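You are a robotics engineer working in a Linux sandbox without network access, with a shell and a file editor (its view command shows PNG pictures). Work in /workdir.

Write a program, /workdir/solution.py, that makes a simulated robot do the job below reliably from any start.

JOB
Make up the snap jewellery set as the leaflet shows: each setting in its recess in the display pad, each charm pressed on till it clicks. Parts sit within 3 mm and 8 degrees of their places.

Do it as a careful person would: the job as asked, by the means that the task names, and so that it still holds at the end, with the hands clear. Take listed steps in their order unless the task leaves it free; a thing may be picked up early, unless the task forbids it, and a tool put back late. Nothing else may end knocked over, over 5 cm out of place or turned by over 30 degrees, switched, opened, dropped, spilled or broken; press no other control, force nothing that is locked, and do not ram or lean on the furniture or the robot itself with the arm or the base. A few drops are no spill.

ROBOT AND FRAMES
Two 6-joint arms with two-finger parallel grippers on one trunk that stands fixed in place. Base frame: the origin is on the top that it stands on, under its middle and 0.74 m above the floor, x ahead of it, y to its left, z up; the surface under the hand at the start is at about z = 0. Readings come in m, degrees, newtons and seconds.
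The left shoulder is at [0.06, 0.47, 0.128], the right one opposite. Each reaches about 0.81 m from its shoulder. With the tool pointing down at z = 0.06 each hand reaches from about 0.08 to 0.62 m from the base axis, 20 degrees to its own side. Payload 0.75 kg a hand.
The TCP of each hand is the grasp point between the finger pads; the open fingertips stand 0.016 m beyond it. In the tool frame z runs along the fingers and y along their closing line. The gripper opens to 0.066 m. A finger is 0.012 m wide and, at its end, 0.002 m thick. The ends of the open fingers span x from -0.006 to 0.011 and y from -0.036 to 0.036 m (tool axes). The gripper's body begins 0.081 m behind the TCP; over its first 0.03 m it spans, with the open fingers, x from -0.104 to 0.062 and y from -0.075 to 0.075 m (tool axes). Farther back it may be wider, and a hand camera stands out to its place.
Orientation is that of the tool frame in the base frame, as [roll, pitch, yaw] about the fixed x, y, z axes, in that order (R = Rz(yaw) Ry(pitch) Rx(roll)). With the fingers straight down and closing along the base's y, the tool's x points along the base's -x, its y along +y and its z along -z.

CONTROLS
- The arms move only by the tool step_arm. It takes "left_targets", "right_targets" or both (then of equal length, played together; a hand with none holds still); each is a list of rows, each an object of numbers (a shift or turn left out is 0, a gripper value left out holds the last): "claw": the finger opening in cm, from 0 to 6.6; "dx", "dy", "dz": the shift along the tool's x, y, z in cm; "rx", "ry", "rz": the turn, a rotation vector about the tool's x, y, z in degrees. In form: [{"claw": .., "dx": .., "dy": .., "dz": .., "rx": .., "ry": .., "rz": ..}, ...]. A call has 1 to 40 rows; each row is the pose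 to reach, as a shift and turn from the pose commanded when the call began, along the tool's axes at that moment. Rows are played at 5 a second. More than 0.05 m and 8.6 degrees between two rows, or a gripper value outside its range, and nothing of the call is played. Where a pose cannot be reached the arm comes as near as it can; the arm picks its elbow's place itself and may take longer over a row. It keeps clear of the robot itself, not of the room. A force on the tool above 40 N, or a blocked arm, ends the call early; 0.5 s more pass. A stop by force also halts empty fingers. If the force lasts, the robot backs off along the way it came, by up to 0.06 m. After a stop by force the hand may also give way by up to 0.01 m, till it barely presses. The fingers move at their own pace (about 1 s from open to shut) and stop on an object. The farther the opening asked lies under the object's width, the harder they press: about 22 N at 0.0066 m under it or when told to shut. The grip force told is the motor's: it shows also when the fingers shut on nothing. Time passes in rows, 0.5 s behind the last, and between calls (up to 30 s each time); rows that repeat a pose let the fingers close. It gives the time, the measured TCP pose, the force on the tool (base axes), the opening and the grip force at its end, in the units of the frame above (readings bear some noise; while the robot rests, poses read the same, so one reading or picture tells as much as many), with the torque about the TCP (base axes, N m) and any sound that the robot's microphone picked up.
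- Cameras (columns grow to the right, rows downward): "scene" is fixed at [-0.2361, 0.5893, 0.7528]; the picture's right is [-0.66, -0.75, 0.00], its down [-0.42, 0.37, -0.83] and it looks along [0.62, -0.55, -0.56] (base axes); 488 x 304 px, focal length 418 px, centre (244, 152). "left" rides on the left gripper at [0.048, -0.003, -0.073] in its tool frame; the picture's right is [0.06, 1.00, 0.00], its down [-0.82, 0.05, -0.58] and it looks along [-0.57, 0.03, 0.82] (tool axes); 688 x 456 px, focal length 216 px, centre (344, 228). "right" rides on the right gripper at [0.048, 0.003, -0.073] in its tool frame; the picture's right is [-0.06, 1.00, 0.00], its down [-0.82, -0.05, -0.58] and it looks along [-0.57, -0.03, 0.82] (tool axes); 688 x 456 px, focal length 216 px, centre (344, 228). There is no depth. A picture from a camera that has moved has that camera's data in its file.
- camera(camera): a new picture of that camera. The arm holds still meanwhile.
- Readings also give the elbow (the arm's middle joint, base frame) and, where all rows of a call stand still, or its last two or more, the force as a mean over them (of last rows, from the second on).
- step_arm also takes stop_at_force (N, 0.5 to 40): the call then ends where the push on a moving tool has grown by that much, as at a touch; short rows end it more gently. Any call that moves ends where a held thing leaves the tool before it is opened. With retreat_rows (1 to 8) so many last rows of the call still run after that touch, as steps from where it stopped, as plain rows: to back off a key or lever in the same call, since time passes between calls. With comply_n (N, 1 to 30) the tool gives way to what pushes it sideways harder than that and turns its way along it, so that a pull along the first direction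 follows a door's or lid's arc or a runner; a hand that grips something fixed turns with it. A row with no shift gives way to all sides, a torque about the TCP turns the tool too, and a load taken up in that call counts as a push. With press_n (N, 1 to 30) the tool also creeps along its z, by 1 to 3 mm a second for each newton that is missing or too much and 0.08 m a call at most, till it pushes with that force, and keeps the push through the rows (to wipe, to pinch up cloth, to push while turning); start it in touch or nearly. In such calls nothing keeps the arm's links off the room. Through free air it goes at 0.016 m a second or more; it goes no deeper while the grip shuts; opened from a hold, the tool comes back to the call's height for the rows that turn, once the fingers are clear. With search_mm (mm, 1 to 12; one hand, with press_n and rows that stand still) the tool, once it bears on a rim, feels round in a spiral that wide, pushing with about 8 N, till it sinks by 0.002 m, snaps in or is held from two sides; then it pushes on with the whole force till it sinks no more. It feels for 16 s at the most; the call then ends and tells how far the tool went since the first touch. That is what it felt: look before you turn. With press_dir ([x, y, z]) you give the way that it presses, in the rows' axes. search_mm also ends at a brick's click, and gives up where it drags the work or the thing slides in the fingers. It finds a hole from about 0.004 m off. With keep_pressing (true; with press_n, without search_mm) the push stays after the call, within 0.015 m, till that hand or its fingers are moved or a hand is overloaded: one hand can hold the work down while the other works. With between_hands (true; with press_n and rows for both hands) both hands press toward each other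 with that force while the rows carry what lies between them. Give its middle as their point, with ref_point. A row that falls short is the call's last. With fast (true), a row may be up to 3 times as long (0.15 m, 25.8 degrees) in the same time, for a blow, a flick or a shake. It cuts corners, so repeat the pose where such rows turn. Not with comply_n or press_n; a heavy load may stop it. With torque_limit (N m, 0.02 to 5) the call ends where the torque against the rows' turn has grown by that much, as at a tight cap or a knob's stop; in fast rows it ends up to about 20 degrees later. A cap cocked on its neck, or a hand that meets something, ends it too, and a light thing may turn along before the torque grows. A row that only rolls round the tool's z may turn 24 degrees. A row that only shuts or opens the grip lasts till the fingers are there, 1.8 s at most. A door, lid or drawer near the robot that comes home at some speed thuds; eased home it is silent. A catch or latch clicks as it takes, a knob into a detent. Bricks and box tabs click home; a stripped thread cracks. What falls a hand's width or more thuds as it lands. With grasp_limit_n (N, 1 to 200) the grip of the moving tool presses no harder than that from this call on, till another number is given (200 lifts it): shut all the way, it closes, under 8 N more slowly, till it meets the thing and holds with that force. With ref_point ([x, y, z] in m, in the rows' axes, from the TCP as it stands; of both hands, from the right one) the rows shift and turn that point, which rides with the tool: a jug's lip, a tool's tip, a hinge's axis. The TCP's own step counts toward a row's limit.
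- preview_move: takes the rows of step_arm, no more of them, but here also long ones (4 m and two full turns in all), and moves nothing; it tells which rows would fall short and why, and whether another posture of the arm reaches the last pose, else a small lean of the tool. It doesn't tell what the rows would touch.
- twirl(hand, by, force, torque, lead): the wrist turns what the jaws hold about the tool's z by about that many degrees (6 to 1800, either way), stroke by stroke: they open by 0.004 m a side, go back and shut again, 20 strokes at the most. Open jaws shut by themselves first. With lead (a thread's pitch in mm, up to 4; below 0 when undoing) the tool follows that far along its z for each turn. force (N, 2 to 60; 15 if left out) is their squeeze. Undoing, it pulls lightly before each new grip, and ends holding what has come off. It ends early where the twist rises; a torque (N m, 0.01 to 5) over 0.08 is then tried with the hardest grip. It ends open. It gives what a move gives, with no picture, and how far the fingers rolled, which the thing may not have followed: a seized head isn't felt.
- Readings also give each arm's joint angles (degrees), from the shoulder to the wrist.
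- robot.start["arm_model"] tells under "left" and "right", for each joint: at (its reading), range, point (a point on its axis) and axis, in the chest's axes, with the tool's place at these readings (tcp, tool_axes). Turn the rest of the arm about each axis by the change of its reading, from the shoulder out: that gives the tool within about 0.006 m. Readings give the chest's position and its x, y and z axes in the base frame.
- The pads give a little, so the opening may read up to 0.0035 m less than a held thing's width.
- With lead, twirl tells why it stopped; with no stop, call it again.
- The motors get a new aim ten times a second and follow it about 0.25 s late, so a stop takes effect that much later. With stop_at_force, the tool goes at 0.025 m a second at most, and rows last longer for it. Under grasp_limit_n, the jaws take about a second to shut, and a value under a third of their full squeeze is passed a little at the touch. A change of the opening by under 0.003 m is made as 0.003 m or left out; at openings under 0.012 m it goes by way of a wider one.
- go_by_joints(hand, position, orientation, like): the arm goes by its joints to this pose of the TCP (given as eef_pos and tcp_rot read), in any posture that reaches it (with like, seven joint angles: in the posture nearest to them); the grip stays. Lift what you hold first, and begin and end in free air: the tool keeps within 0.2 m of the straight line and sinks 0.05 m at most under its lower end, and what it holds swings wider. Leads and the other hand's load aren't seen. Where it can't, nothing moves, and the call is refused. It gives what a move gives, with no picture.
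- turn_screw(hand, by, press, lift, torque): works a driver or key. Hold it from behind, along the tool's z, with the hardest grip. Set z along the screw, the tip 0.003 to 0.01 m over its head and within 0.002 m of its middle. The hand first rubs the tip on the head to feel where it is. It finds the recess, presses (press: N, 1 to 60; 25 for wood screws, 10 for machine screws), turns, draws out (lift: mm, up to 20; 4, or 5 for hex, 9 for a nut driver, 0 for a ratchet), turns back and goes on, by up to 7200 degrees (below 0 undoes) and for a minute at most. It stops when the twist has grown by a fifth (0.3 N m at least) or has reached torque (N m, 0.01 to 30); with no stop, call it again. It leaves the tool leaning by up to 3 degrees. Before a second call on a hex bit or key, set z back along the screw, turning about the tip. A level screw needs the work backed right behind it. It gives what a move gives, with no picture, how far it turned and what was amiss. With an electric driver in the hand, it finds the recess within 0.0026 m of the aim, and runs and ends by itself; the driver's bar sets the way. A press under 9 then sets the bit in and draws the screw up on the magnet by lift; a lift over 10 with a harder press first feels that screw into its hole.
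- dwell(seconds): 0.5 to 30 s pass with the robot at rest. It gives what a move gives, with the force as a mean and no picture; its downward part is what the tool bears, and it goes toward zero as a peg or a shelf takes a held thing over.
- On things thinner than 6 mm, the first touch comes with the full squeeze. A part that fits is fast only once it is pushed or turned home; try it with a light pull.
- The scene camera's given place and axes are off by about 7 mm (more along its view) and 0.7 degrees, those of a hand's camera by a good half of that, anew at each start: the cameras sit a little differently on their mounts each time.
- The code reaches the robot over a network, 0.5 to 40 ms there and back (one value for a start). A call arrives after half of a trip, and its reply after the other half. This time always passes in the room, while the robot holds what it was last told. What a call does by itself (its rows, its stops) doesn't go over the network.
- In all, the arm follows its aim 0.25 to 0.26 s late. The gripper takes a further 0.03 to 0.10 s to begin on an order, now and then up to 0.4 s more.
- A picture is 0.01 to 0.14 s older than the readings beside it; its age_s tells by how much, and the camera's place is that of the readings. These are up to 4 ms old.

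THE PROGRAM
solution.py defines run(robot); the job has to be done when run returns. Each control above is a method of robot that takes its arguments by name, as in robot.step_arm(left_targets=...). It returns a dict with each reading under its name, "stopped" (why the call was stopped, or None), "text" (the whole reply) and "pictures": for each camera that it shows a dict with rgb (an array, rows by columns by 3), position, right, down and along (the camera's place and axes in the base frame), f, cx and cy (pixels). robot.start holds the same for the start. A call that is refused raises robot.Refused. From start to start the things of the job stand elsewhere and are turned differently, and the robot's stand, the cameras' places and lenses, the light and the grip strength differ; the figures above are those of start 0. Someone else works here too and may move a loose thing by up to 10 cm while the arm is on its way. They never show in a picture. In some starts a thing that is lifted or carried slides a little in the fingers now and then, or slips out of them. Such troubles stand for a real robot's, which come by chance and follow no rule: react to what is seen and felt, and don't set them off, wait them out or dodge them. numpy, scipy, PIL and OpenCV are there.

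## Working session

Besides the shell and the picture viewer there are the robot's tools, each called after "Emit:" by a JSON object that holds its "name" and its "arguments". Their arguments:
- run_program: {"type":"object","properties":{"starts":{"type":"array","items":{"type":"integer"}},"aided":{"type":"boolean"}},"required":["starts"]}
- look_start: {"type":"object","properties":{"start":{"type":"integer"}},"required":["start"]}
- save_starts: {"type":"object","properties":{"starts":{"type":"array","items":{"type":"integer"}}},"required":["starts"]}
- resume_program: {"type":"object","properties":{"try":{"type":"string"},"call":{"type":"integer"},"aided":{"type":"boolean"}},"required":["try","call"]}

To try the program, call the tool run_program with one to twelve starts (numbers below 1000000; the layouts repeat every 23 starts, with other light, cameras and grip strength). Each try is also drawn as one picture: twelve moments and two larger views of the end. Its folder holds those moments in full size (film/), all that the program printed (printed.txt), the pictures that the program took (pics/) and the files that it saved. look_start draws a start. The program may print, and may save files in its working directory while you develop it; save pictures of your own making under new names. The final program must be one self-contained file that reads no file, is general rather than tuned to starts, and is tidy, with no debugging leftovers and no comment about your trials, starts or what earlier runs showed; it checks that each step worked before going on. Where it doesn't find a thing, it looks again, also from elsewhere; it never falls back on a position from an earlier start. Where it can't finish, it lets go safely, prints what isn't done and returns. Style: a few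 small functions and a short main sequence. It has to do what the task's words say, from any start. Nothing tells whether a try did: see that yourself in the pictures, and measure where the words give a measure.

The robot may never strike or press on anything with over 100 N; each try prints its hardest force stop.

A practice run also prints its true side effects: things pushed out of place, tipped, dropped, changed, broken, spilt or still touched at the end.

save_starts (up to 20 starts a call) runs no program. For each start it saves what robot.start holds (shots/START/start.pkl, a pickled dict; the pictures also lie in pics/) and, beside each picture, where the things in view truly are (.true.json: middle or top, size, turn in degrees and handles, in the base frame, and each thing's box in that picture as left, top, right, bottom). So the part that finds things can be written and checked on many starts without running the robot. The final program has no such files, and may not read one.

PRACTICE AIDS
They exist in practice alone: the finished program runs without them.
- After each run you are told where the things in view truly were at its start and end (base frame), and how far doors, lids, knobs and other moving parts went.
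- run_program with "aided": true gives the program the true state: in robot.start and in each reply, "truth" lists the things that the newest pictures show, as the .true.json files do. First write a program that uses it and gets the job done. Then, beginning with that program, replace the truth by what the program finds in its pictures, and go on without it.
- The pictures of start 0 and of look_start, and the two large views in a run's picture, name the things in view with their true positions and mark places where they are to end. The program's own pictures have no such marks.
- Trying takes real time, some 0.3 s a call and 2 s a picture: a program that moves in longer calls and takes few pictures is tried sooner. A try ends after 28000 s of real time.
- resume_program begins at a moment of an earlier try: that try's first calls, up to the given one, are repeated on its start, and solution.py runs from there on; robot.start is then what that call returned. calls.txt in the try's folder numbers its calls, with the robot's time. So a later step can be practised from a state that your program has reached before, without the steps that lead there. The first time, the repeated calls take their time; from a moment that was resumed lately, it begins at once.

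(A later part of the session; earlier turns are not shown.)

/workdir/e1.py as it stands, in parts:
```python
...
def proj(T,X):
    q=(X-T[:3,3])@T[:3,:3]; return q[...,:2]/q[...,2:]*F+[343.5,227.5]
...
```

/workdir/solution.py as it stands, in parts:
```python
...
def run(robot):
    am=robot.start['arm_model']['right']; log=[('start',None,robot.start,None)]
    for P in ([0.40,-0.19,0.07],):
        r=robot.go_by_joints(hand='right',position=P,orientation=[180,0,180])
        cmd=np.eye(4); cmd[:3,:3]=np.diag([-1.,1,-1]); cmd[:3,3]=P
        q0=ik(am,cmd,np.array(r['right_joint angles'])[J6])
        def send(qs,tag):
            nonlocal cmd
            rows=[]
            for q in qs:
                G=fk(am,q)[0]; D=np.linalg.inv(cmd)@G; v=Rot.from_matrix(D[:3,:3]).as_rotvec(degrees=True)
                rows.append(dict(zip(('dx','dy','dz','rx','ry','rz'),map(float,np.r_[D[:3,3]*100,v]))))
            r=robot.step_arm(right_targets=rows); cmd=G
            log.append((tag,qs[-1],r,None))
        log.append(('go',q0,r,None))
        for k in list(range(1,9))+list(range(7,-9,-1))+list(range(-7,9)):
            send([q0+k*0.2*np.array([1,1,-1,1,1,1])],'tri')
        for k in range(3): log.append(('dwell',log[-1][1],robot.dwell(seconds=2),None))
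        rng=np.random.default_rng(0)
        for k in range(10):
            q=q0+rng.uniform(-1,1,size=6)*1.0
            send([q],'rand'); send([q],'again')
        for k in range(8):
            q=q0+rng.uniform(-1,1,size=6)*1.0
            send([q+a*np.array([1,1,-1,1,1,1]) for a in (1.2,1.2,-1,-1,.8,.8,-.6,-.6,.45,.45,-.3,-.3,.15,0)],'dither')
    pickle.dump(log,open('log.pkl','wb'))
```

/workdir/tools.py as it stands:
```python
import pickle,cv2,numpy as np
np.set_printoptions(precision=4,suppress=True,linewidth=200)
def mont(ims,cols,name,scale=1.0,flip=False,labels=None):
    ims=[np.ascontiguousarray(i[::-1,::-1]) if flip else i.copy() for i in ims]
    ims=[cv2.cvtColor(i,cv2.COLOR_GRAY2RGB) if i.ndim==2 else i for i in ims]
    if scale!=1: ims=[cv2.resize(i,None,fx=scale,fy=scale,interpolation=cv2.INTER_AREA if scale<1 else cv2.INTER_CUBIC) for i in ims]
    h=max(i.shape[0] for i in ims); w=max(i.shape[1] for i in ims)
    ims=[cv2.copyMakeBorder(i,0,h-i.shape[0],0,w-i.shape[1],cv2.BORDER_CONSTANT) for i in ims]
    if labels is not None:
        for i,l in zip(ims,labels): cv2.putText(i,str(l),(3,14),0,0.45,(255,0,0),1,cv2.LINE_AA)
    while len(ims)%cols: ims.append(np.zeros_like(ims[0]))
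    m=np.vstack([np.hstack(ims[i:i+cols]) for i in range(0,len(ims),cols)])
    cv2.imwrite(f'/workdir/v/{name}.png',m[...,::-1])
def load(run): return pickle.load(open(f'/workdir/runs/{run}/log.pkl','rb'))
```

View /workdir/v/a.png

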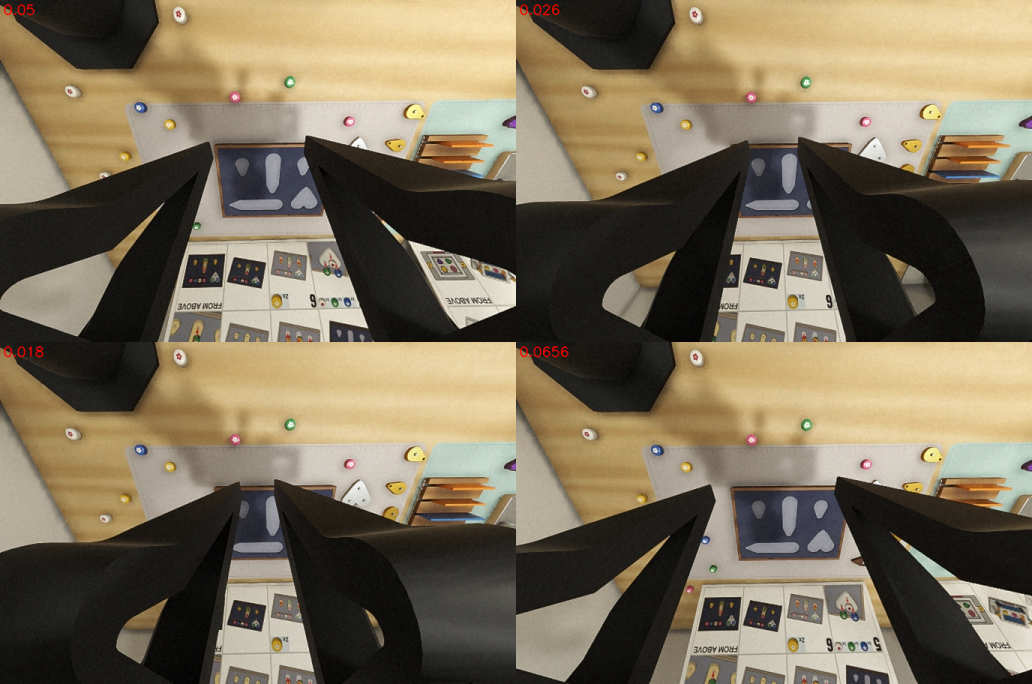

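```bash
cd /workdir && cat > e8.py <<'E'
from e3 import *
views=pickle.load(open('fing.pkl','rb'))
Fg=np.array([[8,0,16.5],[8,2.5,16.5],[-1.5,0,16.5],[-12,0,-50],[-40,0,-55],[22,30,-32],[22,150,-32],[-40,150,-55]])/1000
def mask(M,w,Fg):
    m=np.zeros((456,688),np.uint8)
    for s in (-1,1):
        cv2.fillConvexPoly(m,cv2.convexHull(np.round(proj(M,(Fg+[0,w/2,0])*[1,s,1])).astype(np.int32)),1)
    return m
def mask(M,w,Fg):
    m=np.zeros((456,688),np.uint8)
    for s in (-1,1):
        cv2.fillPoly(m,[np.round(proj(M,(Fg+[0,w/2,0])*[1,s,1])).astype(np.int32)],1)
    return m
Fg=np.array([[-19,0,-55],[-1.5,0,16.5],[8,0,16.5],[8,2.5,16.5],[20,30,-30],[20,150,-30],[-19,150,-55]])/1000
ims=[]
for k in (0,4,7,10,11,12,14,17,18):
    M,w,im=views[k]; m=mask(M,w,Fg); c=(255*(im/255.)**.6).astype(np.uint8); c[cv2.morphologyEx(m,cv2.MORPH_GRADIENT,np.ones((2,2)))>0]=(255,0,0); ims.append(c[120:])
mont(ims,3,'a',0.7)
E
python e8.py
```

```text
(no output)
```

View /workdir/v/a.png

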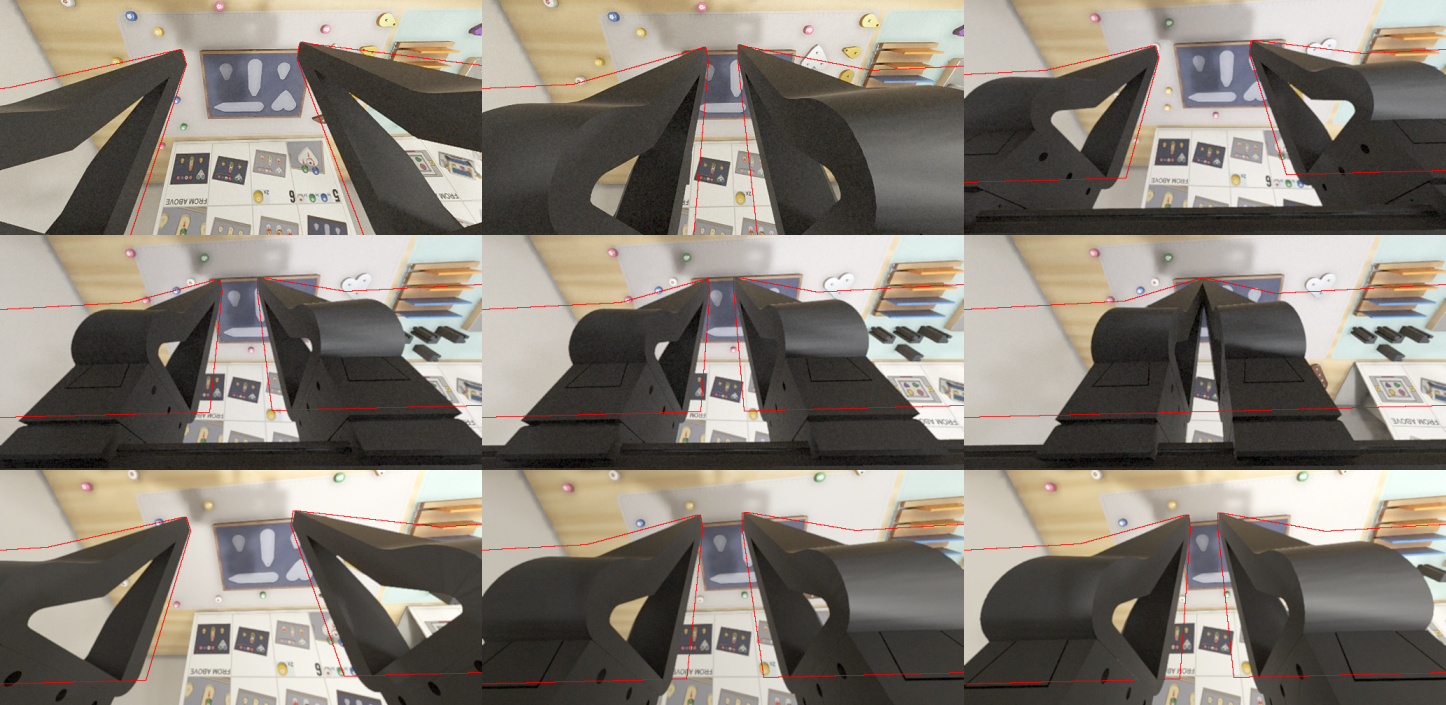

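```bash
mkdir -p /workdir/src && cd /workdir && cat > src/a_base.py <<'E'
"""Make up the snap jewellery set: five settings into the display pad, twelve charms on top."""
import cv2
import numpy as np
from scipy.spatial.transform import Rotation

MM = 0.001
DEG = np.pi / 180


# ---------------------------------------------------------------- geometry

def frame(shift=(0, 0, 0), turn=(0, 0, 0)):
    """A 4x4 pose from a shift and a rotation vector."""
    pose = np.eye(4)
    pose[:3, :3] = cv2.Rodrigues(np.array(turn, float))[0]
    pose[:3, 3] = shift
    return pose


def flat(x, y, z=0.0, yaw=0.0):
    return frame((x, y, z), (0, 0, yaw))


def from_axes(position, axes):
    pose = frame(position)
    pose[:3, :3] = Rotation.from_matrix(np.transpose(axes)).as_matrix()
    return pose


def inverse(pose):
    return np.linalg.inv(pose)


def apply(pose, points):
    return np.asarray(points) @ pose[:3, :3].T + pose[:3, 3]


def turn_of(pose):
    return Rotation.from_matrix(pose[:3, :3]).as_rotvec()


def yaw_of(pose):
    return np.arctan2(pose[1, 0], pose[0, 0])


def wrap(angle):
    return (angle + np.pi) % (2 * np.pi) - np.pi


def norm(vectors):
    return np.linalg.norm(vectors, axis=-1)


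def tool_pose(point, heading, lean=0.0, side=0.0):
    """Fingers down at a point, the camera facing `heading`, the fingers leant toward it."""
    return flat(*point, heading) @ frame(turn=(side, 0, 0)) @ frame(turn=(0, np.pi - lean, 0))


def robust_fit(residuals, x, spread, scale):
    """Least squares that discounts residuals above `scale`, with a prior of `spread` about zero."""
    for _ in range(4):
        r = residuals(x)
        slopes = np.stack([residuals(x + 1e-6 * unit) - r for unit in np.eye(len(x))]) / 1e-6
        weighted = slopes / (1 + (r / scale) ** 2)
        x = x - np.linalg.solve(weighted @ slopes.T + np.diag(spread ** -2.0),
                                weighted @ r + x / spread ** 2)
    return x


E
cat > src/b_arm.py <<'E'
# ---------------------------------------------------------------- the arms

JOINTS = [0, 1, 3, 4, 5, 6]
OPEN = 0.066
TIP = 0.0165
# How far joint zeros (6), camera mount (shift, turn) and arm base (shift, turn) may be off.
ERROR_SPREAD = np.r_[[2 * DEG] * 6, 2 * MM, 2 * MM, 8 * MM, [0.3 * DEG] * 3,
                     0.03, 0.03, 0.01, [0.5 * DEG] * 3]


class Arm:
    """One arm: its kinematics, its measured errors, and moves that allow for sag and friction."""

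    def __init__(self, robot, side):
        self.robot, self.side = robot, side
        start, model = robot.start, robot.start["arm_model"][side]
        chest = from_axes(start["chest position"], start["chest axes"])
        axes = np.array(model["axis"])[JOINTS] @ chest[:3, :3].T
        self.axes = axes / norm(axes)[:, None]
        self.pivots = apply(chest, model["point"])[JOINTS]
        self.home = np.radians(model["at"])[JOINTS]
        self.limits = np.radians(model["range"])[JOINTS]
        self.tool = chest @ from_axes(model["tcp"], model["tool_axes"])
        self.errors = np.zeros(len(ERROR_SPREAD))
        self.q = self.home
        self.read(start)
        self.mount = inverse(self.chain(self.q)[0]) @ camera_pose(start["pictures"][side])
        self.aim = None

    def chain(self, q):
        """The tool's pose and Jacobian at joint readings q, as the robot reckons them."""
        pose, axes, pivots = np.eye(4), [], []
        for axis, pivot, angle in zip(self.axes, self.pivots, q - self.home):
            axes.append(pose[:3, :3] @ axis)
            pivots.append(apply(pose, pivot))
            step = frame(turn=axis * angle)
            step[:3, 3] = pivot - step[:3, :3] @ pivot
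            pose = pose @ step
        pose = pose @ self.tool
        return pose, np.c_[np.cross(axes, pose[:3, 3] - pivots), axes].T

    def unchain(self, goal, q):
        """The joint readings near q that give the pose `goal`, or None."""
        for _ in range(25):
            pose, jacobian = self.chain(q)
            miss = np.r_[goal[:3, 3] - pose[:3, 3], turn_of(goal @ inverse(pose))]
            if norm(miss) < 1e-6:
                return q
            step = np.linalg.solve(jacobian.T @ jacobian + 1e-7 * np.eye(6), jacobian.T @ miss)
            q = q + step * min(1, 0.6 / np.abs(step).max())
        return None

    def base(self):
        return frame(self.errors[12:15], self.errors[15:])

    def tcp(self, q=None):
        """Where the tool truly is at joint readings q."""
        return self.base() @ self.chain((self.q if q is None else q) + self.errors[:6])[0]

    def eye(self):
        """The camera's true pose in the tool frame."""
        return self.mount @ frame(self.errors[6:9], self.errors[9:12])

    def solve(self, pose):
        """The joint readings (elbow up, wrist bent down) that truly give `pose`, or None."""
        goal = inverse(self.base()) @ pose
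        wrist = apply(goal, (0, 0, -0.2)) - self.pivots[1]
        if not 0.2 < norm(wrist) < 0.595:
            return None
        bearing = np.arctan2(wrist[1], wrist[0])
        roll = wrap(bearing - yaw_of(goal) - np.pi)
        q = self.unchain(goal, np.array([bearing, 0.3, 1.5, 0, 1.3, roll]))
        if q is None:
            return None
        q = q - self.errors[:6]
        inside = (q > self.limits[:, 0] + 4 * DEG) & (q < self.limits[:, 1] - 4 * DEG)
        return q if inside.all() and q[4] > 12 * DEG and abs(q[3]) < 80 * DEG else None

    def read(self, reply):
        pose = frame(reply[self.side + "_eef_pos"])
        pose[:3, :3] = Rotation.from_euler("xyz", reply[self.side + "_tcp_rot"], True).as_matrix()
        rough = np.radians(reply[self.side + "_joint angles"])[JOINTS]
        fine = self.unchain(pose, rough)
        self.q = rough if fine is None else fine
        self.width = reply[self.side + "_grip_width"]

    def softness(self, q):
        """How far each joint sags at q, and how far its aim must lead it to make it move."""
        load = norm(apply(self.chain(q)[0], (0, 0, -0.2))[:2] - self.pivots[1, :2])
        return (np.array([0, 0.15 + 2.2 * load, 0.5, 0, 0, 0]) * DEG,
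                np.array([0.22, 0.28 + 0.85 * load, 0.48, 0.2, 0.2, 0.3]) * DEG)

    def anchor(self):
        """Command the pose that the arm is in, so that the aim is known again."""
        self.aim = self.q - self.softness(self.q)[0]
        pose = self.chain(self.aim)[0]
        angles = Rotation.from_matrix(pose[:3, :3]).as_euler("xyz", True)
        self.read(self.robot.go_by_joints(
            hand=self.side, position=pose[:3, 3].tolist(), orientation=angles.tolist(),
            like=np.insert(np.degrees(self.aim), 2, 0).tolist()))

    def play(self, aims, claw=None, **options):
        """Run the motors through a list of joint aims; returns the robot's reply."""
        origin, rows = inverse(self.chain(self.aim)[0]), []
        for aim in aims:
            step = origin @ self.chain(aim)[0]
            values = np.r_[step[:3, 3] * 100, np.degrees(turn_of(step))].tolist()
            rows.append(dict(zip(("dx", "dy", "dz", "rx", "ry", "rz"), values)))
            if claw is not None:
                rows[-1]["claw"] = float(claw * 100)
        reply = self.robot.step_arm(**{self.side + "_targets": rows}, **options)
        self.aim = aims[-1]
        self.read(reply)
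        return reply

    def move(self, *path, claw=None, pace=0.04):
        """Go through joint readings, at most `pace` metres a row."""
        if self.aim is None:
            self.anchor()
        aims, here = [self.aim], self.q
        for goal in path:
            sag, lead = self.softness(goal)
            end = goal - sag + lead * np.clip((goal - here) / (0.1 * DEG), -1, 1)
            way = [self.chain(q)[0] for q in np.linspace(aims[-1], end, 9)]
            steps = [inverse(a) @ b for a, b in zip(way, way[1:])]
            rows = 8 * max(max(norm(s[:3, 3]) / pace, norm(turn_of(s)) / (8 * DEG)) for s in steps)
            aims += list(np.linspace(aims[-1], end, int(rows) + 2)[1:])
            here = goal
        aims = aims[1:] + aims[-1:]
        for first in range(0, len(aims), 40):
            reply = self.play(aims[first:first + 40], claw)
        return reply

    def look(self):
        picture = self.robot.camera(camera=self.side)["pictures"][self.side]
        fine = self.unchain(camera_pose(picture) @ inverse(self.mount), self.q)
        self.q = self.q if fine is None else fine
        return View(self, picture)


E
cat > src/c_view.py <<'E'
# ---------------------------------------------------------------- pictures

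# The outline of a finger, in the tool frame, from its inner face.
FINGER = np.array([(-19, 1, -55), (-1.5, 0, 16.5), (8, 0, 16.5), (8, 2.5, 16.5),
                   (18, 30, -30), (18, 150, -30), (-19, 150, -55)]) * MM


def camera_pose(picture):
    return from_axes(picture["position"], [picture[k] for k in ("right", "down", "along")])


class View:
    """A hand camera's picture, with the arm's posture at the time."""

    def __init__(self, arm, picture):
        self.arm, self.q, self.width = arm, arm.q, arm.width
        self.rgb = np.asarray(picture["rgb"], np.float32)
        self.tone = cv2.GaussianBlur(np.log(self.rgb + 20), (0, 0), 0.6)
        self.f, self.centre = picture["f"], np.array([picture["cx"], picture["cy"]]) - 0.5
        self.place()

    def place(self):
        """Work out the camera's pose and what the fingers hide, from the arm's known errors."""
        self.tcp = self.arm.tcp(self.q)
        self.pose = self.tcp @ self.arm.eye()
        free = np.zeros(self.rgb.shape[:2], np.uint8)
        free[1:3 * len(free) // 4, 1:-1] = 1
        for side in (-1, 1):
            finger = (FINGER + (0, self.width / 2, 0)) * (1, side, 1)
            cv2.fillPoly(free, [self.project(apply(self.tcp, finger)).round().astype(np.int32)], 0)
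        self.free = cv2.erode(free, np.ones((7, 7))).astype(np.float32)

    def project(self, points, pose=None):
        pose = self.pose if pose is None else pose
        local = (points - pose[:3, 3]) @ pose[:3, :3]
        return local[..., :2] / np.maximum(local[..., 2:], 1e-3) * self.f + self.centre

    def sees(self, points):
        return sample(self.free, self.project(points)) > 0.5

    def profiles(self, points, normals, offsets):
        """Colour slopes across the edges through `points`, at pixel offsets along their normals."""
        pixels = self.project(points)
        along = self.project(points + np.cross((0, 0, 1e-4), normals)) - pixels
        along /= norm(along)[:, None] + 1e-12
        across = along[:, ::-1] * (-1, 1)
        spots = pixels[:, None] + offsets[:, None] * across[:, None]
        slopes = sum(sample(self.tone, spots + k * along[:, None] + across[:, None] / 2)
                     - sample(self.tone, spots + k * along[:, None] - across[:, None] / 2)
                     for k in (-1, 0, 1)) / 3
        return pixels, across, slopes

    def edges(self, model, pose, reach):
        """Find a model's edges within `reach` pixels: model points, their pixels and normals."""
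        points, normals, colours = model(apply(inverse(pose), self.pose[:3, 3]))
        seen = self.sees(apply(pose, points))
        offsets = np.arange(-reach, reach + 0.1, 0.5)
        pixels, across, slopes = self.profiles(apply(pose, points), normals @ pose[:3, :3].T, offsets)
        strength = np.where(colours.any(1)[:, None], np.einsum("nkc,nc->nk", slopes, colours),
                            norm(slopes))
        best = 1 + np.argmax((strength * np.exp(-0.5 * (offsets / reach) ** 2))[:, 1:-1], 1)
        before, peak, after = (strength[np.arange(len(best)), best + k] for k in (-1, 0, 1))
        shift = offsets[best] + 0.25 * (before - after) / np.minimum(before + after - 2 * peak, -1e-6)
        good = seen & (peak > 0.035) & (peak >= before) & (peak >= after)
        return points[good], (pixels + shift[:, None] * across)[good], across[good], seen.sum()

    def misses(self, edges, pose, camera=None):
        """How many pixels the found edges lie from those of the model at `pose`."""
        points, pixels, across, _ = edges
        return ((self.project(apply(pose, points), camera) - pixels) * across).sum(1)


def sample(image, pixels):
    """The image's values at an array of pixel positions; zero outside it."""
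    grid = np.clip(pixels, -9, 9999).astype(np.float32)
    grid = grid.reshape(-1, grid.shape[-2] if grid.ndim > 1 else 1, 2)
    return cv2.remap(image, grid, None, cv2.INTER_LINEAR).reshape(pixels.shape[:-1] + image.shape[2:])


def refine(views, model, pose, spread, reaches):
    """Fit a model's pose to its edges; returns it with the count and share of edges that agree."""
    change = np.zeros(6)
    for reach in reaches:
        found = [view.edges(model, pose @ frame(change[:3], change[3:]), reach) for view in views]

        def misses(x):
            moved = pose @ frame(x[:3], x[3:])
            return np.concatenate([view.misses(e, moved) for view, e in zip(views, found)])
        change = robust_fit(misses, change, np.asarray(spread, float), reach / 5)
    count = (np.abs(misses(change)) < 0.8).sum()
    return pose @ frame(change[:3], change[3:]), count, count / max(sum(e[3] for e in found), 1)


E
cat > src/d_pad.py <<'E'
# ---------------------------------------------------------------- shapes

def hull(*circles):
    """Points and outward normals round the hull of circles (x, y, radius in mm, anticlockwise)."""
    circles = np.array(circles, float)
    ahead = np.roll(circles, -1, 0)
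    gaps = ahead - circles
    sides = np.arctan2(gaps[:, 1], gaps[:, 0]) - np.arccos(-gaps[:, 2] / norm(gaps[:, :2]))
    rim = []
    for circle, following, begin, end in zip(circles, ahead, np.roll(sides, 1), sides):
        sweep = (end - begin) % (2 * np.pi)
        rim += [(*circle, begin + t * sweep) for t in spaced(sweep * circle[2])]
        rim += [(*(circle + t * (following - circle)), end)
                for t in spaced(norm(following[:2] - circle[:2]))]
    x, y, radius, angle = np.transpose(rim)
    normals = np.c_[np.cos(angle), np.sin(angle), 0 * x]
    return (np.c_[x, y, 0 * x] + radius[:, None] * normals) * MM, normals


def spaced(length):
    count = int(round(length / 2.5))
    return (np.arange(count) + 0.5) / max(count, 1)


def bar(radius, shoulder, half_width, tip, tip_radius):
    return hull((0, 0, radius), (shoulder, 1 - half_width, 1), (tip, 0, tip_radius),
                (shoulder, half_width - 1, 1))


def heart(lobe, radius, tip, tip_radius):
    points, normals = hull((0, lobe, radius), (tip, 0, tip_radius))
    keep = (points[:, 1] > 0) & (normals @ (-lobe, -tip, 0) < 0.8 * tip)
    return tuple(np.vstack([half[keep], half[keep] * (1, -1, 1)]) for half in (points, normals))


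def box(x, y):
    return hull((x, y, 0), (-x, y, 0), (-x, -y, 0), (x, -y, 0))


FELT = 17.5 * MM
RECESS_DEPTH = 2 * MM
# Where each recess lies on the pad, and its outline; a shape's x runs toward its point.
RECESSES = [
    ("slide", flat(52.05 * MM, 6.94 * MM, 0, -np.pi / 2), bar(14.82, 80.98, 13.81, 101.57, 3.62)),
    ("pendant", flat(-53 * MM, -2.07 * MM), bar(15.35, 54.8, 13.25, 69.59, 6.08)),
    ("heart", flat(49.76 * MM, 70.06 * MM, 0, np.pi), heart(14.42, 15.54, 39.87, 4.45)),
    ("earring", flat(-46 * MM, 60 * MM), hull((0, 0, 13.82), (20.7, 0, 5.94))),
    ("earring", flat(-46 * MM, -64.2 * MM), hull((0, 0, 13.82), (20.7, 0, 5.94))),
]
FELT_EDGE, PAD_EDGE = box(80, 110), box(86.2, 116.3)


def pad_model(recesses):
    """The pad's edges as seen from an eye: points, normals and the colour change across them."""
    bands = [(apply(place, points), normals @ place[:3, :3].T, -RECESS_DEPTH, 0, (-0.6, -0.6, -0.6))
             for _, place, (points, normals) in recesses]
    bands.append((*FELT_EDGE, 0.8 * MM, 0.3 * MM, (0.7, 0, -0.7)))

    def model(eye):
        parts = []
        for points, normals, far_height, near_height, colour in bands:
            far = ((eye - points) * normals).sum(1) < 0
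            lift = np.where(far, far_height, near_height)[:, None] * np.array([0, 0, 1])
            parts.append((points + lift, normals, np.tile(colour, (len(points), 1))))
        return tuple(np.vstack(column) for column in zip(*parts))
    return model


# ---------------------------------------------------------------- calibration

def table_grid(low, high, step, height):
    x, y = np.meshgrid(np.arange(low[0], high[0], step), np.arange(low[1], high[1], step),
                       indexing="ij")
    return np.stack([x, y, np.full_like(x, height)], -1)


def find_pad(view, model, near):
    """Search the picture round `near` for the dark blue felt; returns its pose and the fit."""
    step = 3 * MM
    grid = table_grid(near[:2, 3] - 0.3, near[:2, 3] + 0.3, step, FELT)
    tone = sample(view.tone, view.project(grid))
    blue = np.clip((tone[..., 2] - tone[..., 0]) * 8, -1, 1) * view.sees(grid)
    patch = table_grid((-0.165, -0.165), (0.166, 0.166), step, 0)
    guesses = []
    for yaw in yaw_of(near) + np.arange(-30, 31, 5) * DEG:
        beyond = (np.abs(apply(flat(0, 0, 0, -yaw), patch))[..., :2] - (0.08, 0.11)).max(-1)
        kernel = np.where(beyond < 0, 1, np.where(beyond < 0.025, -1, 0)).astype(np.float32)
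        score = cv2.filter2D(blue, -1, kernel, borderType=cv2.BORDER_CONSTANT)
        guesses.append((score.max(), flat(*grid.reshape(-1, 3)[score.argmax()], yaw)))
    guesses.sort(key=lambda guess: -guess[0])
    fits = [refine([view], model, guess, [0.03] * 3 + [0.1] * 3, (14, 9, 6, 4, 2))
            for _, guess in guesses[:3]]
    return max(fits, key=lambda fit: fit[1])


def fit_errors(arm, sightings, pad):
    """Find the arm's errors from pictures of the pad, each with the edges found in it."""
    def misses(errors):
        arm.errors = errors
        return np.concatenate([view.misses(edges, pad, arm.tcp(view.q) @ arm.eye())
                               for view, edges in sightings])
    errors = arm.errors
    for scale in (30, 5, 1):
        errors = robust_fit(misses, errors, ERROR_SPREAD / 4, scale)
    miss = np.median(np.abs(misses(errors)))
    for view, _ in sightings:
        view.place()
    return miss


def gaze(point, distance, heading, lean=0.0, side=0.0):
    """The tool pose that shows `point` in the clear part of the picture, ahead of the fingers."""
    return tool_pose(point, heading * DEG, lean * DEG, side * DEG) @ frame((-0.03, 0, -distance))


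E
cat > src/dev.py <<'E'


# ---- dev wrapper
import pickle, traceback, time
class Logged:
    def __init__(s, robot):
        s.r=robot; s.start=robot.start; s.Refused=robot.Refused; s.log=[('start',None,robot.start)]
    def __getattr__(s,name):
        f=getattr(s.r,name)
        def g(**k):
            r=f(**k); s.log.append((name,k,r)); return r
        return g
    def note(s,tag,data): s.log.append(('note',tag,data))
_run=run
def run(robot):
    R=Logged(robot); t=time.time()
    try: _run(R)
    except Exception: traceback.print_exc(); print(traceback.format_exc())
    print('real',round(time.time()-t),'cpu',round(time.process_time()),'calls',len(R.log))
    pickle.dump(R.log,open('log.pkl','wb'))
E
cat > x_survey.py <<'E'
SURVEY=[(0.19,0,-12),(0.36,0,0),(0.52,0,12),(0.52,25,12),(0.68,38,30),(0.68,60,30),(0.52,50,12),(0.52,75,12),(0.36,85,0),(0.36,45,0),(0.19,75,-12)]
CAL=[(0.16,0,0,0),(0.12,-60,0,0),(0.12,35,22,0),(0.12,35,0,22),(0.14,35,-20,0),(0.12,35,0,-22),(0.12,120,0,0),(0.07,60,0,0)]
def run(robot):
    R,L=Arm(robot,'right'),Arm(robot,'left')
    def go(arm,pose,tag):
        q=arm.solve(pose)
        if q is None: print('unreach',tag); return None
        q0=arm.q; r=arm.move(q,claw=OPEN); robot.note('move',(q0,q,arm.aim,arm.q))
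        if r['stopped'] or np.abs(arm.q-q).max()>1.5*DEG: print(tag,r['stopped'],np.degrees(arm.q-q).round(1),r['text'][:300])
        v=arm.look(); robot.note(tag,(v.q,v.width)); return v
    if L.tcp()[1,3]<0.3: L.move(L.solve(tool_pose((0.3,0.45,0.25),0)))
    model=pad_model(RECESSES)
    v=go(R,gaze((0.33,-0.2,0),0.27,0,0),'first')
    pad,n,share=find_pad(v,model,flat(0.33,-0.2)); print('pad',pad[:3,3].round(3),n,round(share,2))
    S=[(v,v.edges(model,pad,2))]; pad=flat(pad[0,3],pad[1,3],FELT,yaw_of(pad)); fit_errors(R,S,pad)
    for d,h,l,s in CAL:
        v=go(R,gaze(pad[:3,3],d,h,l,s),'cal')
        if v is None: continue
        p,n,share=refine([v],model,pad,[0.03]*3+[0.1]*3,(14,9,6,4,2))
        if share<0.5: p,n,share=find_pad(v,model,pad)
        if share>0.5: S.append((v,v.edges(model,p,2)))
        m=fit_errors(R,S,pad); print(n,round(share,2),round(m,2),end='; ')
    print('\n',np.degrees(R.errors[:6]).round(1),(R.errors[6:9]*1000).round(1),np.degrees(R.errors[9:12]).round(2),(R.errors[12:15]*1000).round(1),np.degrees(R.errors[15:]).round(2))
    robot.note('calib',(R.errors,pad))
    for r,b,l in SURVEY:
        go(R,gaze(R.pivots[1]*(1,1,0)+r*np.array([np.cos(b*DEG),np.sin(b*DEG),0]),0.23,b,l),'survey')
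E
cat > build.sh <<'E'
#!/bin/bash
cd /workdir; cat src/[a-z]_*.py > core.py; cat core.py $1 src/dev.py > solution.py; python -c "import solution"
E
chmod +x build.sh; ./build.sh x_survey.py; cat > t1.py <<'E'
from tools import *
from core import *
import time
class Fake: pass
L=load('005_start0'); r=Fake(); r.start=L[0][2]; A=Arm(r,'right'); model=pad_model(RECESSES)
print(A.mount, A.q-A.home)
for i in (1,15):
    A.read(L[i][2]); v=View(A,L[i][3]['pictures']['right']); t=time.time(); print(find_pad(v,model,flat(.33,-.2)),time.time()-t)
exec(open('x_survey.py').read())
t=time.time()
for r_,b,l in SURVEY:
    p=gaze(A.pivots[1]*(1,1,0)+r_*np.array([np.cos(b*DEG),np.sin(b*DEG),0]),0.23,b,l); q=A.solve(p); print(p[:3,3],None if q is None else np.degrees(q).round())
for d,h,l,s in CAL:
    p=gaze((.375,-.188,.0175),d,h,l,s); q=A.solve(p); print(p[:3,3],None if q is None else np.degrees(q).round())
print(time.time()-t)
E
python t1.py
```

```text
[[-0.0604 -0.8173 -0.573   0.0481]
 [ 0.9982 -0.0498 -0.0342  0.0028]
 [-0.0006 -0.5741  0.8188 -0.0728]
 [ 0.      0.      0.      1.    ]] [-0.0006  0.      0.0007  0.0006 -0.0005  0.0003]
(array([[ 0.999 ,  0.0438, -0.0059,  0.3786],
       [-0.0437,  0.9988,  0.0238, -0.1999],
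       [ 0.0069, -0.0235,  0.9997,  0.0262],
       [ 0.    ,  0.    ,  0.    ,  1.    ]]), np.int64(544), np.float64(0.9096989966555183)) 0.2686026096343994
(array([[ 0.999 ,  0.0448, -0.0077,  0.3742],
       [-0.0446,  0.9988,  0.0194, -0.1897],
       [ 0.0085, -0.019 ,  0.9998,  0.0249],
       [ 0.    ,  0.    ,  0.    ,  1.    ]]), np.int64(505), np.float64(0.890652557319224)) 0.26847171783447266
[ 0.3274 -0.47    0.2187] [ -0.  -9. 103.  -0.  98.  -0.]
[ 0.4502 -0.47    0.23  ] [-0.  6. 82. -0. 92. -0.]
[ 0.5617 -0.47    0.2312] [-0. 21. 62. -0. 86. -0.]
[ 0.5147 -0.258   0.2312] [25. 21. 62. -0. 86. -0.]
[ 0.5259 -0.1061  0.2142] [38. 28. 58. -0. 64. -0.]
[0.3557 0.0418 0.2142] [60. 28. 58. -0. 64. -0.]
[ 0.3826 -0.0858  0.2312] [50. 21. 62. -0. 86. -0.]
[0.19   0.0145 0.2312] [75. 21. 62. -0. 86. -0.]
[ 0.0942 -0.0815  0.23  ] [85.  6. 82. -0. 92. -0.]
[ 0.336  -0.1942  0.23  ] [45.  6. 82. -0. 92. -0.]
[ 0.1293 -0.2119  0.2187] [ 75.  -9. 103.  -0.  98.  -0.]
[ 0.405  -0.188   0.1775] [39. 17. 76.  0. 86. 39.]
[ 0.39   -0.214   0.1375] [38. 13. 90.  0. 77. 98.]
[ 0.361  -0.1978  0.14  ] [ 44.  -2. 112.  -4.  48.  11.]
[ 0.4254 -0.2076  0.1288] [ 26.  21.  83.  22.  80. -13.]
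[ 0.4373 -0.1444  0.1388] None
[ 0.3738 -0.134   0.1288] [ 56.  26.  75. -21.  87.  23.]
[ 0.36   -0.162   0.1375] [ 46.  15.  87.  -0.  78. -74.]
[ 0.39   -0.162   0.0875] [ 43.  22.  87.  -0.  71. -17.]
0.06657552719116211
```

```bash
cd /workdir && cat > src/e_room.py <<'E'
# ---------------------------------------------------------------- room to move

# The furniture, as boxes (pose, half sizes) measured from the pad's place on the bench.
LEAFLET_SLOPE = (0, 36 * DEG, 0)
FURNITURE = [
    (frame((0.17, 0.0, 0), LEAFLET_SLOPE) @ frame((0.05, 0, 0.165)), (0.05, 0.215, 0.165)),
    (frame((0.17, 0.562, 0), LEAFLET_SLOPE) @ frame((0.05, 0, 0.165)), (0.05, 0.215, 0.165)),
    (flat(0.87, 0), (0.5, 2, 2)),
    (flat(0, -0.957), (2, 0.5, 2)),
    (flat(-0.04, 0.347), (0.056, 0.058, 0.045)),
    (flat(0.063, 0.372), (0.012, 0.067, 0.045)),
    (flat(0.118, 0.43), (0.012, 0.042, 0.045)),
    (flat(0, 0.62), (0.17, 0.18, 0.07)),
]


def hand_points(width):
    """Points on the outside of the fingers, the gripper's body and the camera (tool frame)."""
    half = width / 2 / MM
    finger = [(x, half + y, z) for y, z, span in ((1, 16.5, (-2, 3, 8)), (3, 16, (-2, 3, 8)),
                                                  (8, 8, (-3, 3, 10)), (14, 0, (-5, 11)),
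                                                  (35, -30, (-15, 20)), (40, -60, (-25, 25)))
              for x in span]
    body = [(-104, 30, -85), (-104, 30, -115), (-45, 75, -81), (45, 75, -81), (62, 30, -111),
            (75, 25, -70), (45, 25, -60), (45, 45, -200), (-45, 45, -200)]
    points = np.array(finger + body) * MM
    return np.vstack([points, points * (1, -1, 1)])


def clearance(points, boxes):
    """The least distance from the points to the boxes; negative inside one."""
    least = 1.0
    for pose, half in boxes:
        beyond = np.abs((points - pose[:3, 3]) @ pose[:3, :3]) - half
        least = min(least, (norm(np.maximum(beyond, 0)) + np.minimum(beyond.max(-1), 0)).min())
    return least


E
cat > x_survey.py <<'E'
SURVEY=[(-0.13,-0.27),(0.03,-0.27),(0.17,-0.27),(0.12,-0.04),(0.17,0.22),(0.03,0.26),(-0.02,0.14),(-0.18,0.22),(-0.27,0.1),(-0.13,-0.03),(-0.28,-0.1)]
CAL=[(0.16,0,0,0),(0.12,-60,0,0),(0.12,35,22,0),(0.12,35,0,22),(0.10,35,-13,0),(0.12,35,0,-22),(0.12,120,0,0),(0.07,60,0,0)]
def run(robot):
    R,L=Arm(robot,'right'),Arm(robot,'left')
    def go(arm,pose,tag):
        q=None if pose is None else arm.solve(pose)
        if q is None: print('unreach',tag); return None
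        q0=arm.q; r=arm.move(q,claw=OPEN); robot.note('move',(q0,q,arm.aim,arm.q))
        if r['stopped'] or np.abs(arm.q-q).max()>1.5*DEG: print(tag,r['stopped'],np.degrees(arm.q-q).round(1),r['text'][:300]); arm.aim=None
        v=arm.look(); robot.note(tag,(v.q,v.width)); return v
    if L.tcp()[1,3]<0.3: L.move(L.solve(tool_pose((0.3,0.45,0.25),0)))
    model=pad_model(RECESSES)
    v=go(R,gaze((0.33,-0.2,0),0.27,0,0),'first')
    pad,n,share=find_pad(v,model,flat(0.33,-0.2)); print('pad',pad[:3,3].round(3),n,round(share,2))
    S=[(v,v.edges(model,pad,2))]; pad=flat(pad[0,3],pad[1,3],FELT,yaw_of(pad)); fit_errors(R,S,pad)
    for d,h,l,s in CAL:
        v=go(R,gaze(pad[:3,3],d,h,l,s),'cal')
        if v is None: continue
        p,n,share=refine([v],model,pad,[0.03]*3+[0.1]*3,(14,9,6,4,2))
        if share<0.5: p,n,share=find_pad(v,model,pad)
        if share>0.5: S.append((v,v.edges(model,p,2)))
        m=fit_errors(R,S,pad); print(n,round(share,2),round(m,2),end='; ')
    print('\n',np.degrees(R.errors[:6]).round(1),(R.errors[6:9]*1000).round(1),np.degrees(R.errors[9:12]).round(2),(R.errors[12:15]*1000).round(1),np.degrees(R.errors[15:]).round(2))
    robot.note('calib',(R.errors,pad))
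    cell=pad@frame((0,0,-FELT)); boxes=[(cell@p,h) for p,h in FURNITURE]+[(flat(0,0),(0.05,0.05,1))]
    for x,y in SURVEY:
        P=apply(cell,(x,y,0)); d=P-R.pivots[1]; b=np.arctan2(d[1],d[0])/DEG; pose=None
        for l in (-8,0,8,-16,16,24,32,40,-24):
            p=gaze(P,0.22,b,l)
            if R.solve(p) is not None and clearance(apply(p,hand_points(OPEN)),boxes)>0.04: pose=p; break
        go(R,pose,'survey')
E
./build.sh x_survey.py
```

```text
(no output)
```

Emit:
{"name": "run_program", "arguments": {"starts": [0,4,11], "aided": true}}

```text
start 0: the program ran to its end; ended at 51 s after 41 calls; force stops 0; side effects: none; picture: runs/008_start0/film.png
truly, at the start (base frame, m): hair slide middle [0.479, 0.023, 0.006], turned -94.0 degrees; long pendant middle [0.382, 0.059, 0.006], turned -93.0 degrees; heart brooch middle [0.308, -0.022, 0.006], turned -88.0 degrees; drop earring middle [0.237, 0.069, 0.006], turned -23.0 degrees; drop earring middle [0.296, 0.052, 0.006], turned 165.0 degrees; pink snap charm middle [0.207, -0.259, 0.006], turned -89.0 degrees; white snap charm middle [0.096, -0.333, 0.006], turned 21.0 degrees; blue snap charm middle [0.412, -0.377, 0.006], turned 175.0 degrees; pink snap charm middle [0.564, -0.446, 0.006], turned -162.0 degrees; green snap charm middle [0.496, -0.373, 0.006], turned 27.0 degrees; white snap charm middle [0.195, -0.537, 0.006], turned 66.0 degrees; pink snap charm middle [0.25, -0.049, 0.006], turned 146.0 degrees; blue snap charm middle [0.222, -0.429, 0.006], turned 148.0 degrees; green snap charm middle [0.184, -0.165, 0.006], turned -11.0 degrees; white snap charm middle [0.355, -0.543, 0.006], turned -116.0 degrees; yellow snap charm middle [0.313, -0.487, 0.006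], turned -149.0 degrees
truly, at the end (base frame, m): hair slide middle [0.479, 0.023, 0.006], turned -94.0 degrees; long pendant middle [0.382, 0.059, 0.006], turned -93.0 degrees; heart brooch middle [0.308, -0.022, 0.006], turned -88.0 degrees; drop earring middle [0.237, 0.069, 0.006], turned -23.0 degrees; drop earring middle [0.296, 0.052, 0.006], turned 165.0 degrees; pink snap charm middle [0.207, -0.259, 0.006], turned -89.0 degrees; white snap charm middle [0.096, -0.333, 0.006], turned 21.0 degrees; blue snap charm middle [0.412, -0.377, 0.006], turned 175.0 degrees; pink snap charm middle [0.25, -0.049, 0.006], turned 146.0 degrees; blue snap charm middle [0.222, -0.429, 0.006], turned 148.0 degrees; green snap charm middle [0.184, -0.165, 0.006], turned -11.0 degrees; yellow snap charm middle [0.252, -0.384, 0.006], turned -77.0 degrees; moulding base plate middle [0.375, 0.374, 0.033], turned -90.0 degrees; hexagon master middle [0.252, 0.386, 0.006], turned -70.0 degrees; mould box leaflet middle [0.639, 0.374, 0.133], turned -90.0 degrees; teardrop master middle [0.255, 0.324, 0.006], turned -30.0 degrees
pad [ 0.374 -0.192  0.024] 590 0.91
487 0.91 0.17; 415 0.88 0.18; 462 0.92 0.15; 464 0.91 0.16; 441 0.91 0.15; 440 0.91 0.15; 437 0.93 0.16; 372 0.89 0.17; 
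 [-2.6 -0.3 -0.2  0.7 -0.2 -2.6] [ 0.  -1.7 11.1] [ 0.27 -0.11 -0.15] [-13.8  10.2   2.1] [ 0.25  0.31 -0.19]
real 94 cpu 10 calls 83

start 4: the program ran to its end; ended at 47 s after 39 calls; force stops 0; side effects: none; picture: runs/008_start4/film.png
truly, at the start (base frame, m): hair slide middle [0.404, 0.003, 0.006], turned 95.0 degrees; long pendant middle [0.223, -0.009, 0.006], turned 26.0 degrees; heart brooch middle [0.317, 0.024, 0.006], turned 95.0 degrees; drop earring middle [0.056, -0.195, 0.006], turned 89.0 degrees; drop earring middle [0.185, -0.402, 0.006], turned 104.0 degrees; pink snap charm middle [0.119, -0.099, 0.006], turned 75.0 degrees; white snap charm middle [0.107, -0.306, 0.006], turned 79.0 degrees; blue snap charm middle [0.122, -0.213, 0.006], turned -123.0 degrees; pink snap charm middle [0.279, -0.476, 0.006], turned 69.0 degrees; green snap charm middle [0.36, -0.393, 0.006], turned -94.0 degrees; white snap charm middle [0.231, -0.34, 0.006], turned -88.0 degrees; pink snap charm middle [0.395, -0.293, 0.006], turned -70.0 degrees; blue snap charm middle [0.42, -0.223, 0.006], turned -5.0 degrees; green snap charm middle [0.176, -0.45, 0.006], turned 0.0 degrees; white snap charm middle [0.283, -0.371, 0.006], turned -97.0 degrees; yellow snap charm middle [0.374, -0.351, 0.006], turned 10.0 degrees
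truly, at the end (base frame, m): hair slide middle [0.404, 0.003, 0.006], turned 95.0 degrees; long pendant middle [0.223, -0.009, 0.006], turned 26.0 degrees; heart brooch middle [0.317, 0.024, 0.006], turned 95.0 degrees; drop earring middle [0.056, -0.195, 0.006], turned 89.0 degrees; drop earring middle [0.185, -0.402, 0.006], turned 104.0 degrees; pink snap charm middle [0.119, -0.099, 0.006], turned 75.0 degrees; white snap charm middle [0.107, -0.306, 0.006], turned 79.0 degrees; blue snap charm middle [0.122, -0.213, 0.006], turned -123.0 degrees; pink snap charm middle [0.279, -0.476, 0.006], turned 69.0 degrees; green snap charm middle [0.36, -0.393, 0.006], turned -94.0 degrees; white snap charm middle [0.231, -0.34, 0.006], turned -88.0 degrees; pink snap charm middle [0.395, -0.293, 0.006], turned -70.0 degrees; blue snap charm middle [0.42, -0.223, 0.006], turned -5.0 degrees; green snap charm middle [0.176, -0.45, 0.006], turned 0.0 degrees; white snap charm middle [0.283, -0.371, 0.006], turned -97.0 degrees; yellow snap charm middle [0.374, -0.351, 0.006], turned 10.0 degrees
pad [ 0.261 -0.163  0.027] 336 0.91
481 0.89 0.21; 394 0.84 0.18; 449 0.88 0.17; 432 0.85 0.2; 435 0.9 0.19; 440 0.89 0.19; 408 0.86 0.2; 389 0.9 0.2; 
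 [ 1.1 -0.4  0.2 -4.3  1.5  0.1] [ 0.1 -1.   5.9] [ 0.14 -0.21 -0.15] [-10.1  28.   -4.1] [-0.47  0.02  0.06]
unreach survey
real 87 cpu 9 calls 79

start 11: the program ran to its end; ended at 48 s after 41 calls; force stops 0; side effects: none; picture: runs/008_start11/film.png
truly, at the start (base frame, m): hair slide middle [0.444, -0.089, 0.006], turned -86.0 degrees; long pendant middle [0.333, 0.01, 0.006], turned -80.0 degrees; heart brooch middle [0.314, -0.072, 0.006], turned -80.0 degrees; drop earring middle [0.081, -0.021, 0.006], turned 92.0 degrees; drop earring middle [0.131, -0.131, 0.006], turned 20.0 degrees; pink snap charm middle [0.167, -0.308, 0.006], turned 26.0 degrees; white snap charm middle [0.426, -0.437, 0.006], turned 93.0 degrees; blue snap charm middle [0.157, -0.25, 0.006], turned -13.0 degrees; pink snap charm middle [0.284, -0.614, 0.006], turned 3.0 degrees; green snap charm middle [0.132, -0.195, 0.006], turned 87.0 degrees; white snap charm middle [0.456, -0.278, 0.006], turned -165.0 degrees; pink snap charm middle [0.285, -0.448, 0.006], turned -107.0 degrees; blue snap charm middle [0.209, -0.267, 0.006], turned 161.0 degrees; green snap charm middle [0.207, -0.164, 0.006], turned -147.0 degrees; white snap charm middle [0.579, -0.509, 0.006], turned 19.0 degrees; yellow snap charm middle [0.124, -0.357, 0.006], turned -37.0 degrees
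truly, at the end (base frame, m): hair slide middle [0.444, -0.089, 0.006], turned -86.0 degrees; long pendant middle [0.333, 0.01, 0.006], turned -80.0 degrees; heart brooch middle [0.314, -0.072, 0.006], turned -80.0 degrees; drop earring middle [0.081, -0.021, 0.006], turned 92.0 degrees; drop earring middle [0.131, -0.131, 0.006], turned 20.0 degrees; pink snap charm middle [0.167, -0.308, 0.006], turned 26.0 degrees; blue snap charm middle [0.157, -0.25, 0.006], turned -13.0 degrees; green snap charm middle [0.132, -0.195, 0.006], turned 87.0 degrees; white snap charm middle [0.456, -0.278, 0.006], turned -165.0 degrees; blue snap charm middle [0.209, -0.267, 0.006], turned 161.0 degrees; green snap charm middle [0.207, -0.164, 0.006], turned -147.0 degrees; yellow snap charm middle [0.124, -0.357, 0.006], turned -37.0 degrees; yellow snap charm middle [0.451, -0.216, 0.006], turned -171.0 degrees; mould box leaflet middle [0.589, 0.324, 0.133], turned -90.0 degrees; moulding base plate middle [0.325, 0.324, 0.033], turned -90.0 degrees; display pad middle [0.325, -0.238, 0.009], turned -90.0 degrees
pad [ 0.325 -0.238  0.01 ] 489 0.83
445 0.82 0.2; 397 0.81 0.19; 471 0.86 0.19; 476 0.86 0.2; 424 0.81 0.2; 453 0.85 0.19; 414 0.83 0.19; 414 0.89 0.19; 
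 [-1.1  0.3 -0.1 -0.9 -0.7 -1.3] [-0.8 -0.7 -8.1] [0.16 0.04 0.01] [-7.4  7.8  0.6] [-0.06 -0.18 -0.08]
real 85 cpu 8 calls 83
```

```bash
cd /workdir && cat > dev.py <<'E'
from tools import *
from core import *
import core,time
class Fake: pass
def replay(run,side='right'):
    """calibrated views of a logged survey run"""
    L=load(run); r=Fake(); r.start=L[0][2]; A=Arm(r,side)
    A.errors,pad=[l[2] for l in L if l[1]=='calib'][0]
    V=[];truth={}
    for i,(n,k,x) in enumerate(L):
        if n!='note':
            for t in x.get('truth',[]): truth[(t['name'],tuple(t['centre']))]=t
        if n=='camera':
            A.q,A.width=L[i+1][2]; v=View(A,x['pictures'][side]); v.tag=L[i+1][1]; V.append(v)
    P=[t for t in truth.values() if t['name']=='display pad'][0]
    W=pad@inverse(flat(P['centre'][0],P['centre'][1],FELT,np.radians(P['yaw']+90)))
    return A,pad,V,list(truth.values()),W
def mosaic(V,grid):
    s=0;ws=1e-9
    for v in V:
        d=grid-v.pose[:3,3]; w=v.sees(grid)*(-d[...,2]/norm(d))**6/norm(d)**2
        s=s+w[...,None]*sample(v.rgb,v.project(grid)); ws=ws+w
    return (s/ws[...,None]).astype(np.uint8)
E
cat > t2.py <<'E'
from dev import *
ims=[]
for run in ('008_start0','008_start4','008_start11'):
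    A,pad,V,T,W=replay(run); lo=pad[:2,3]+(-.42,-.5); g=table_grid(lo,lo+(.72,.95),1.5*MM,0.008)
    m=mosaic([v for v in V if v.tag=='survey'],g)
    for t in T:
        p=(apply(W,t['centre'])[:2]-lo)/1.5/MM; cv2.circle(m,(int(round(p[1])),int(round(p[0]))),1,(0,0,0),-1)
    ims.append(m)
    print(run,[(t['name'],(np.array(t['centre'])-[x for x in T if x['name']=='display pad'][0]['centre']).round(3).tolist()[:2],t['size']) for t in T if not any(k in t['name'] for k in ('charm','slide','pendant','brooch','earring'))] if run[-1]=='4' else '')
mont(ims,2,'a',1,True)
E
python t2.py
```

```text
008_start0 Traceback (most recent call last):
  File "/workdir/t2.py", line 4, in <module>
    A,pad,V,T,W=replay(run); lo=pad[:2,3]+(-.42,-.5); g=table_grid(lo,lo+(.72,.95),1.5*MM,0.008)
                ~~~~~~^^^^^
  File "/workdir/dev.py", line 15, in replay
    P=[t for t in truth.values() if t['name']=='display pad'][0]
      ~~~~~~~~~~~~~~~~~~~~~~~~~~~~~~~~~~~~~~~~~~~~~~~~~~~~~~~^^^
IndexError: list index out of range
```

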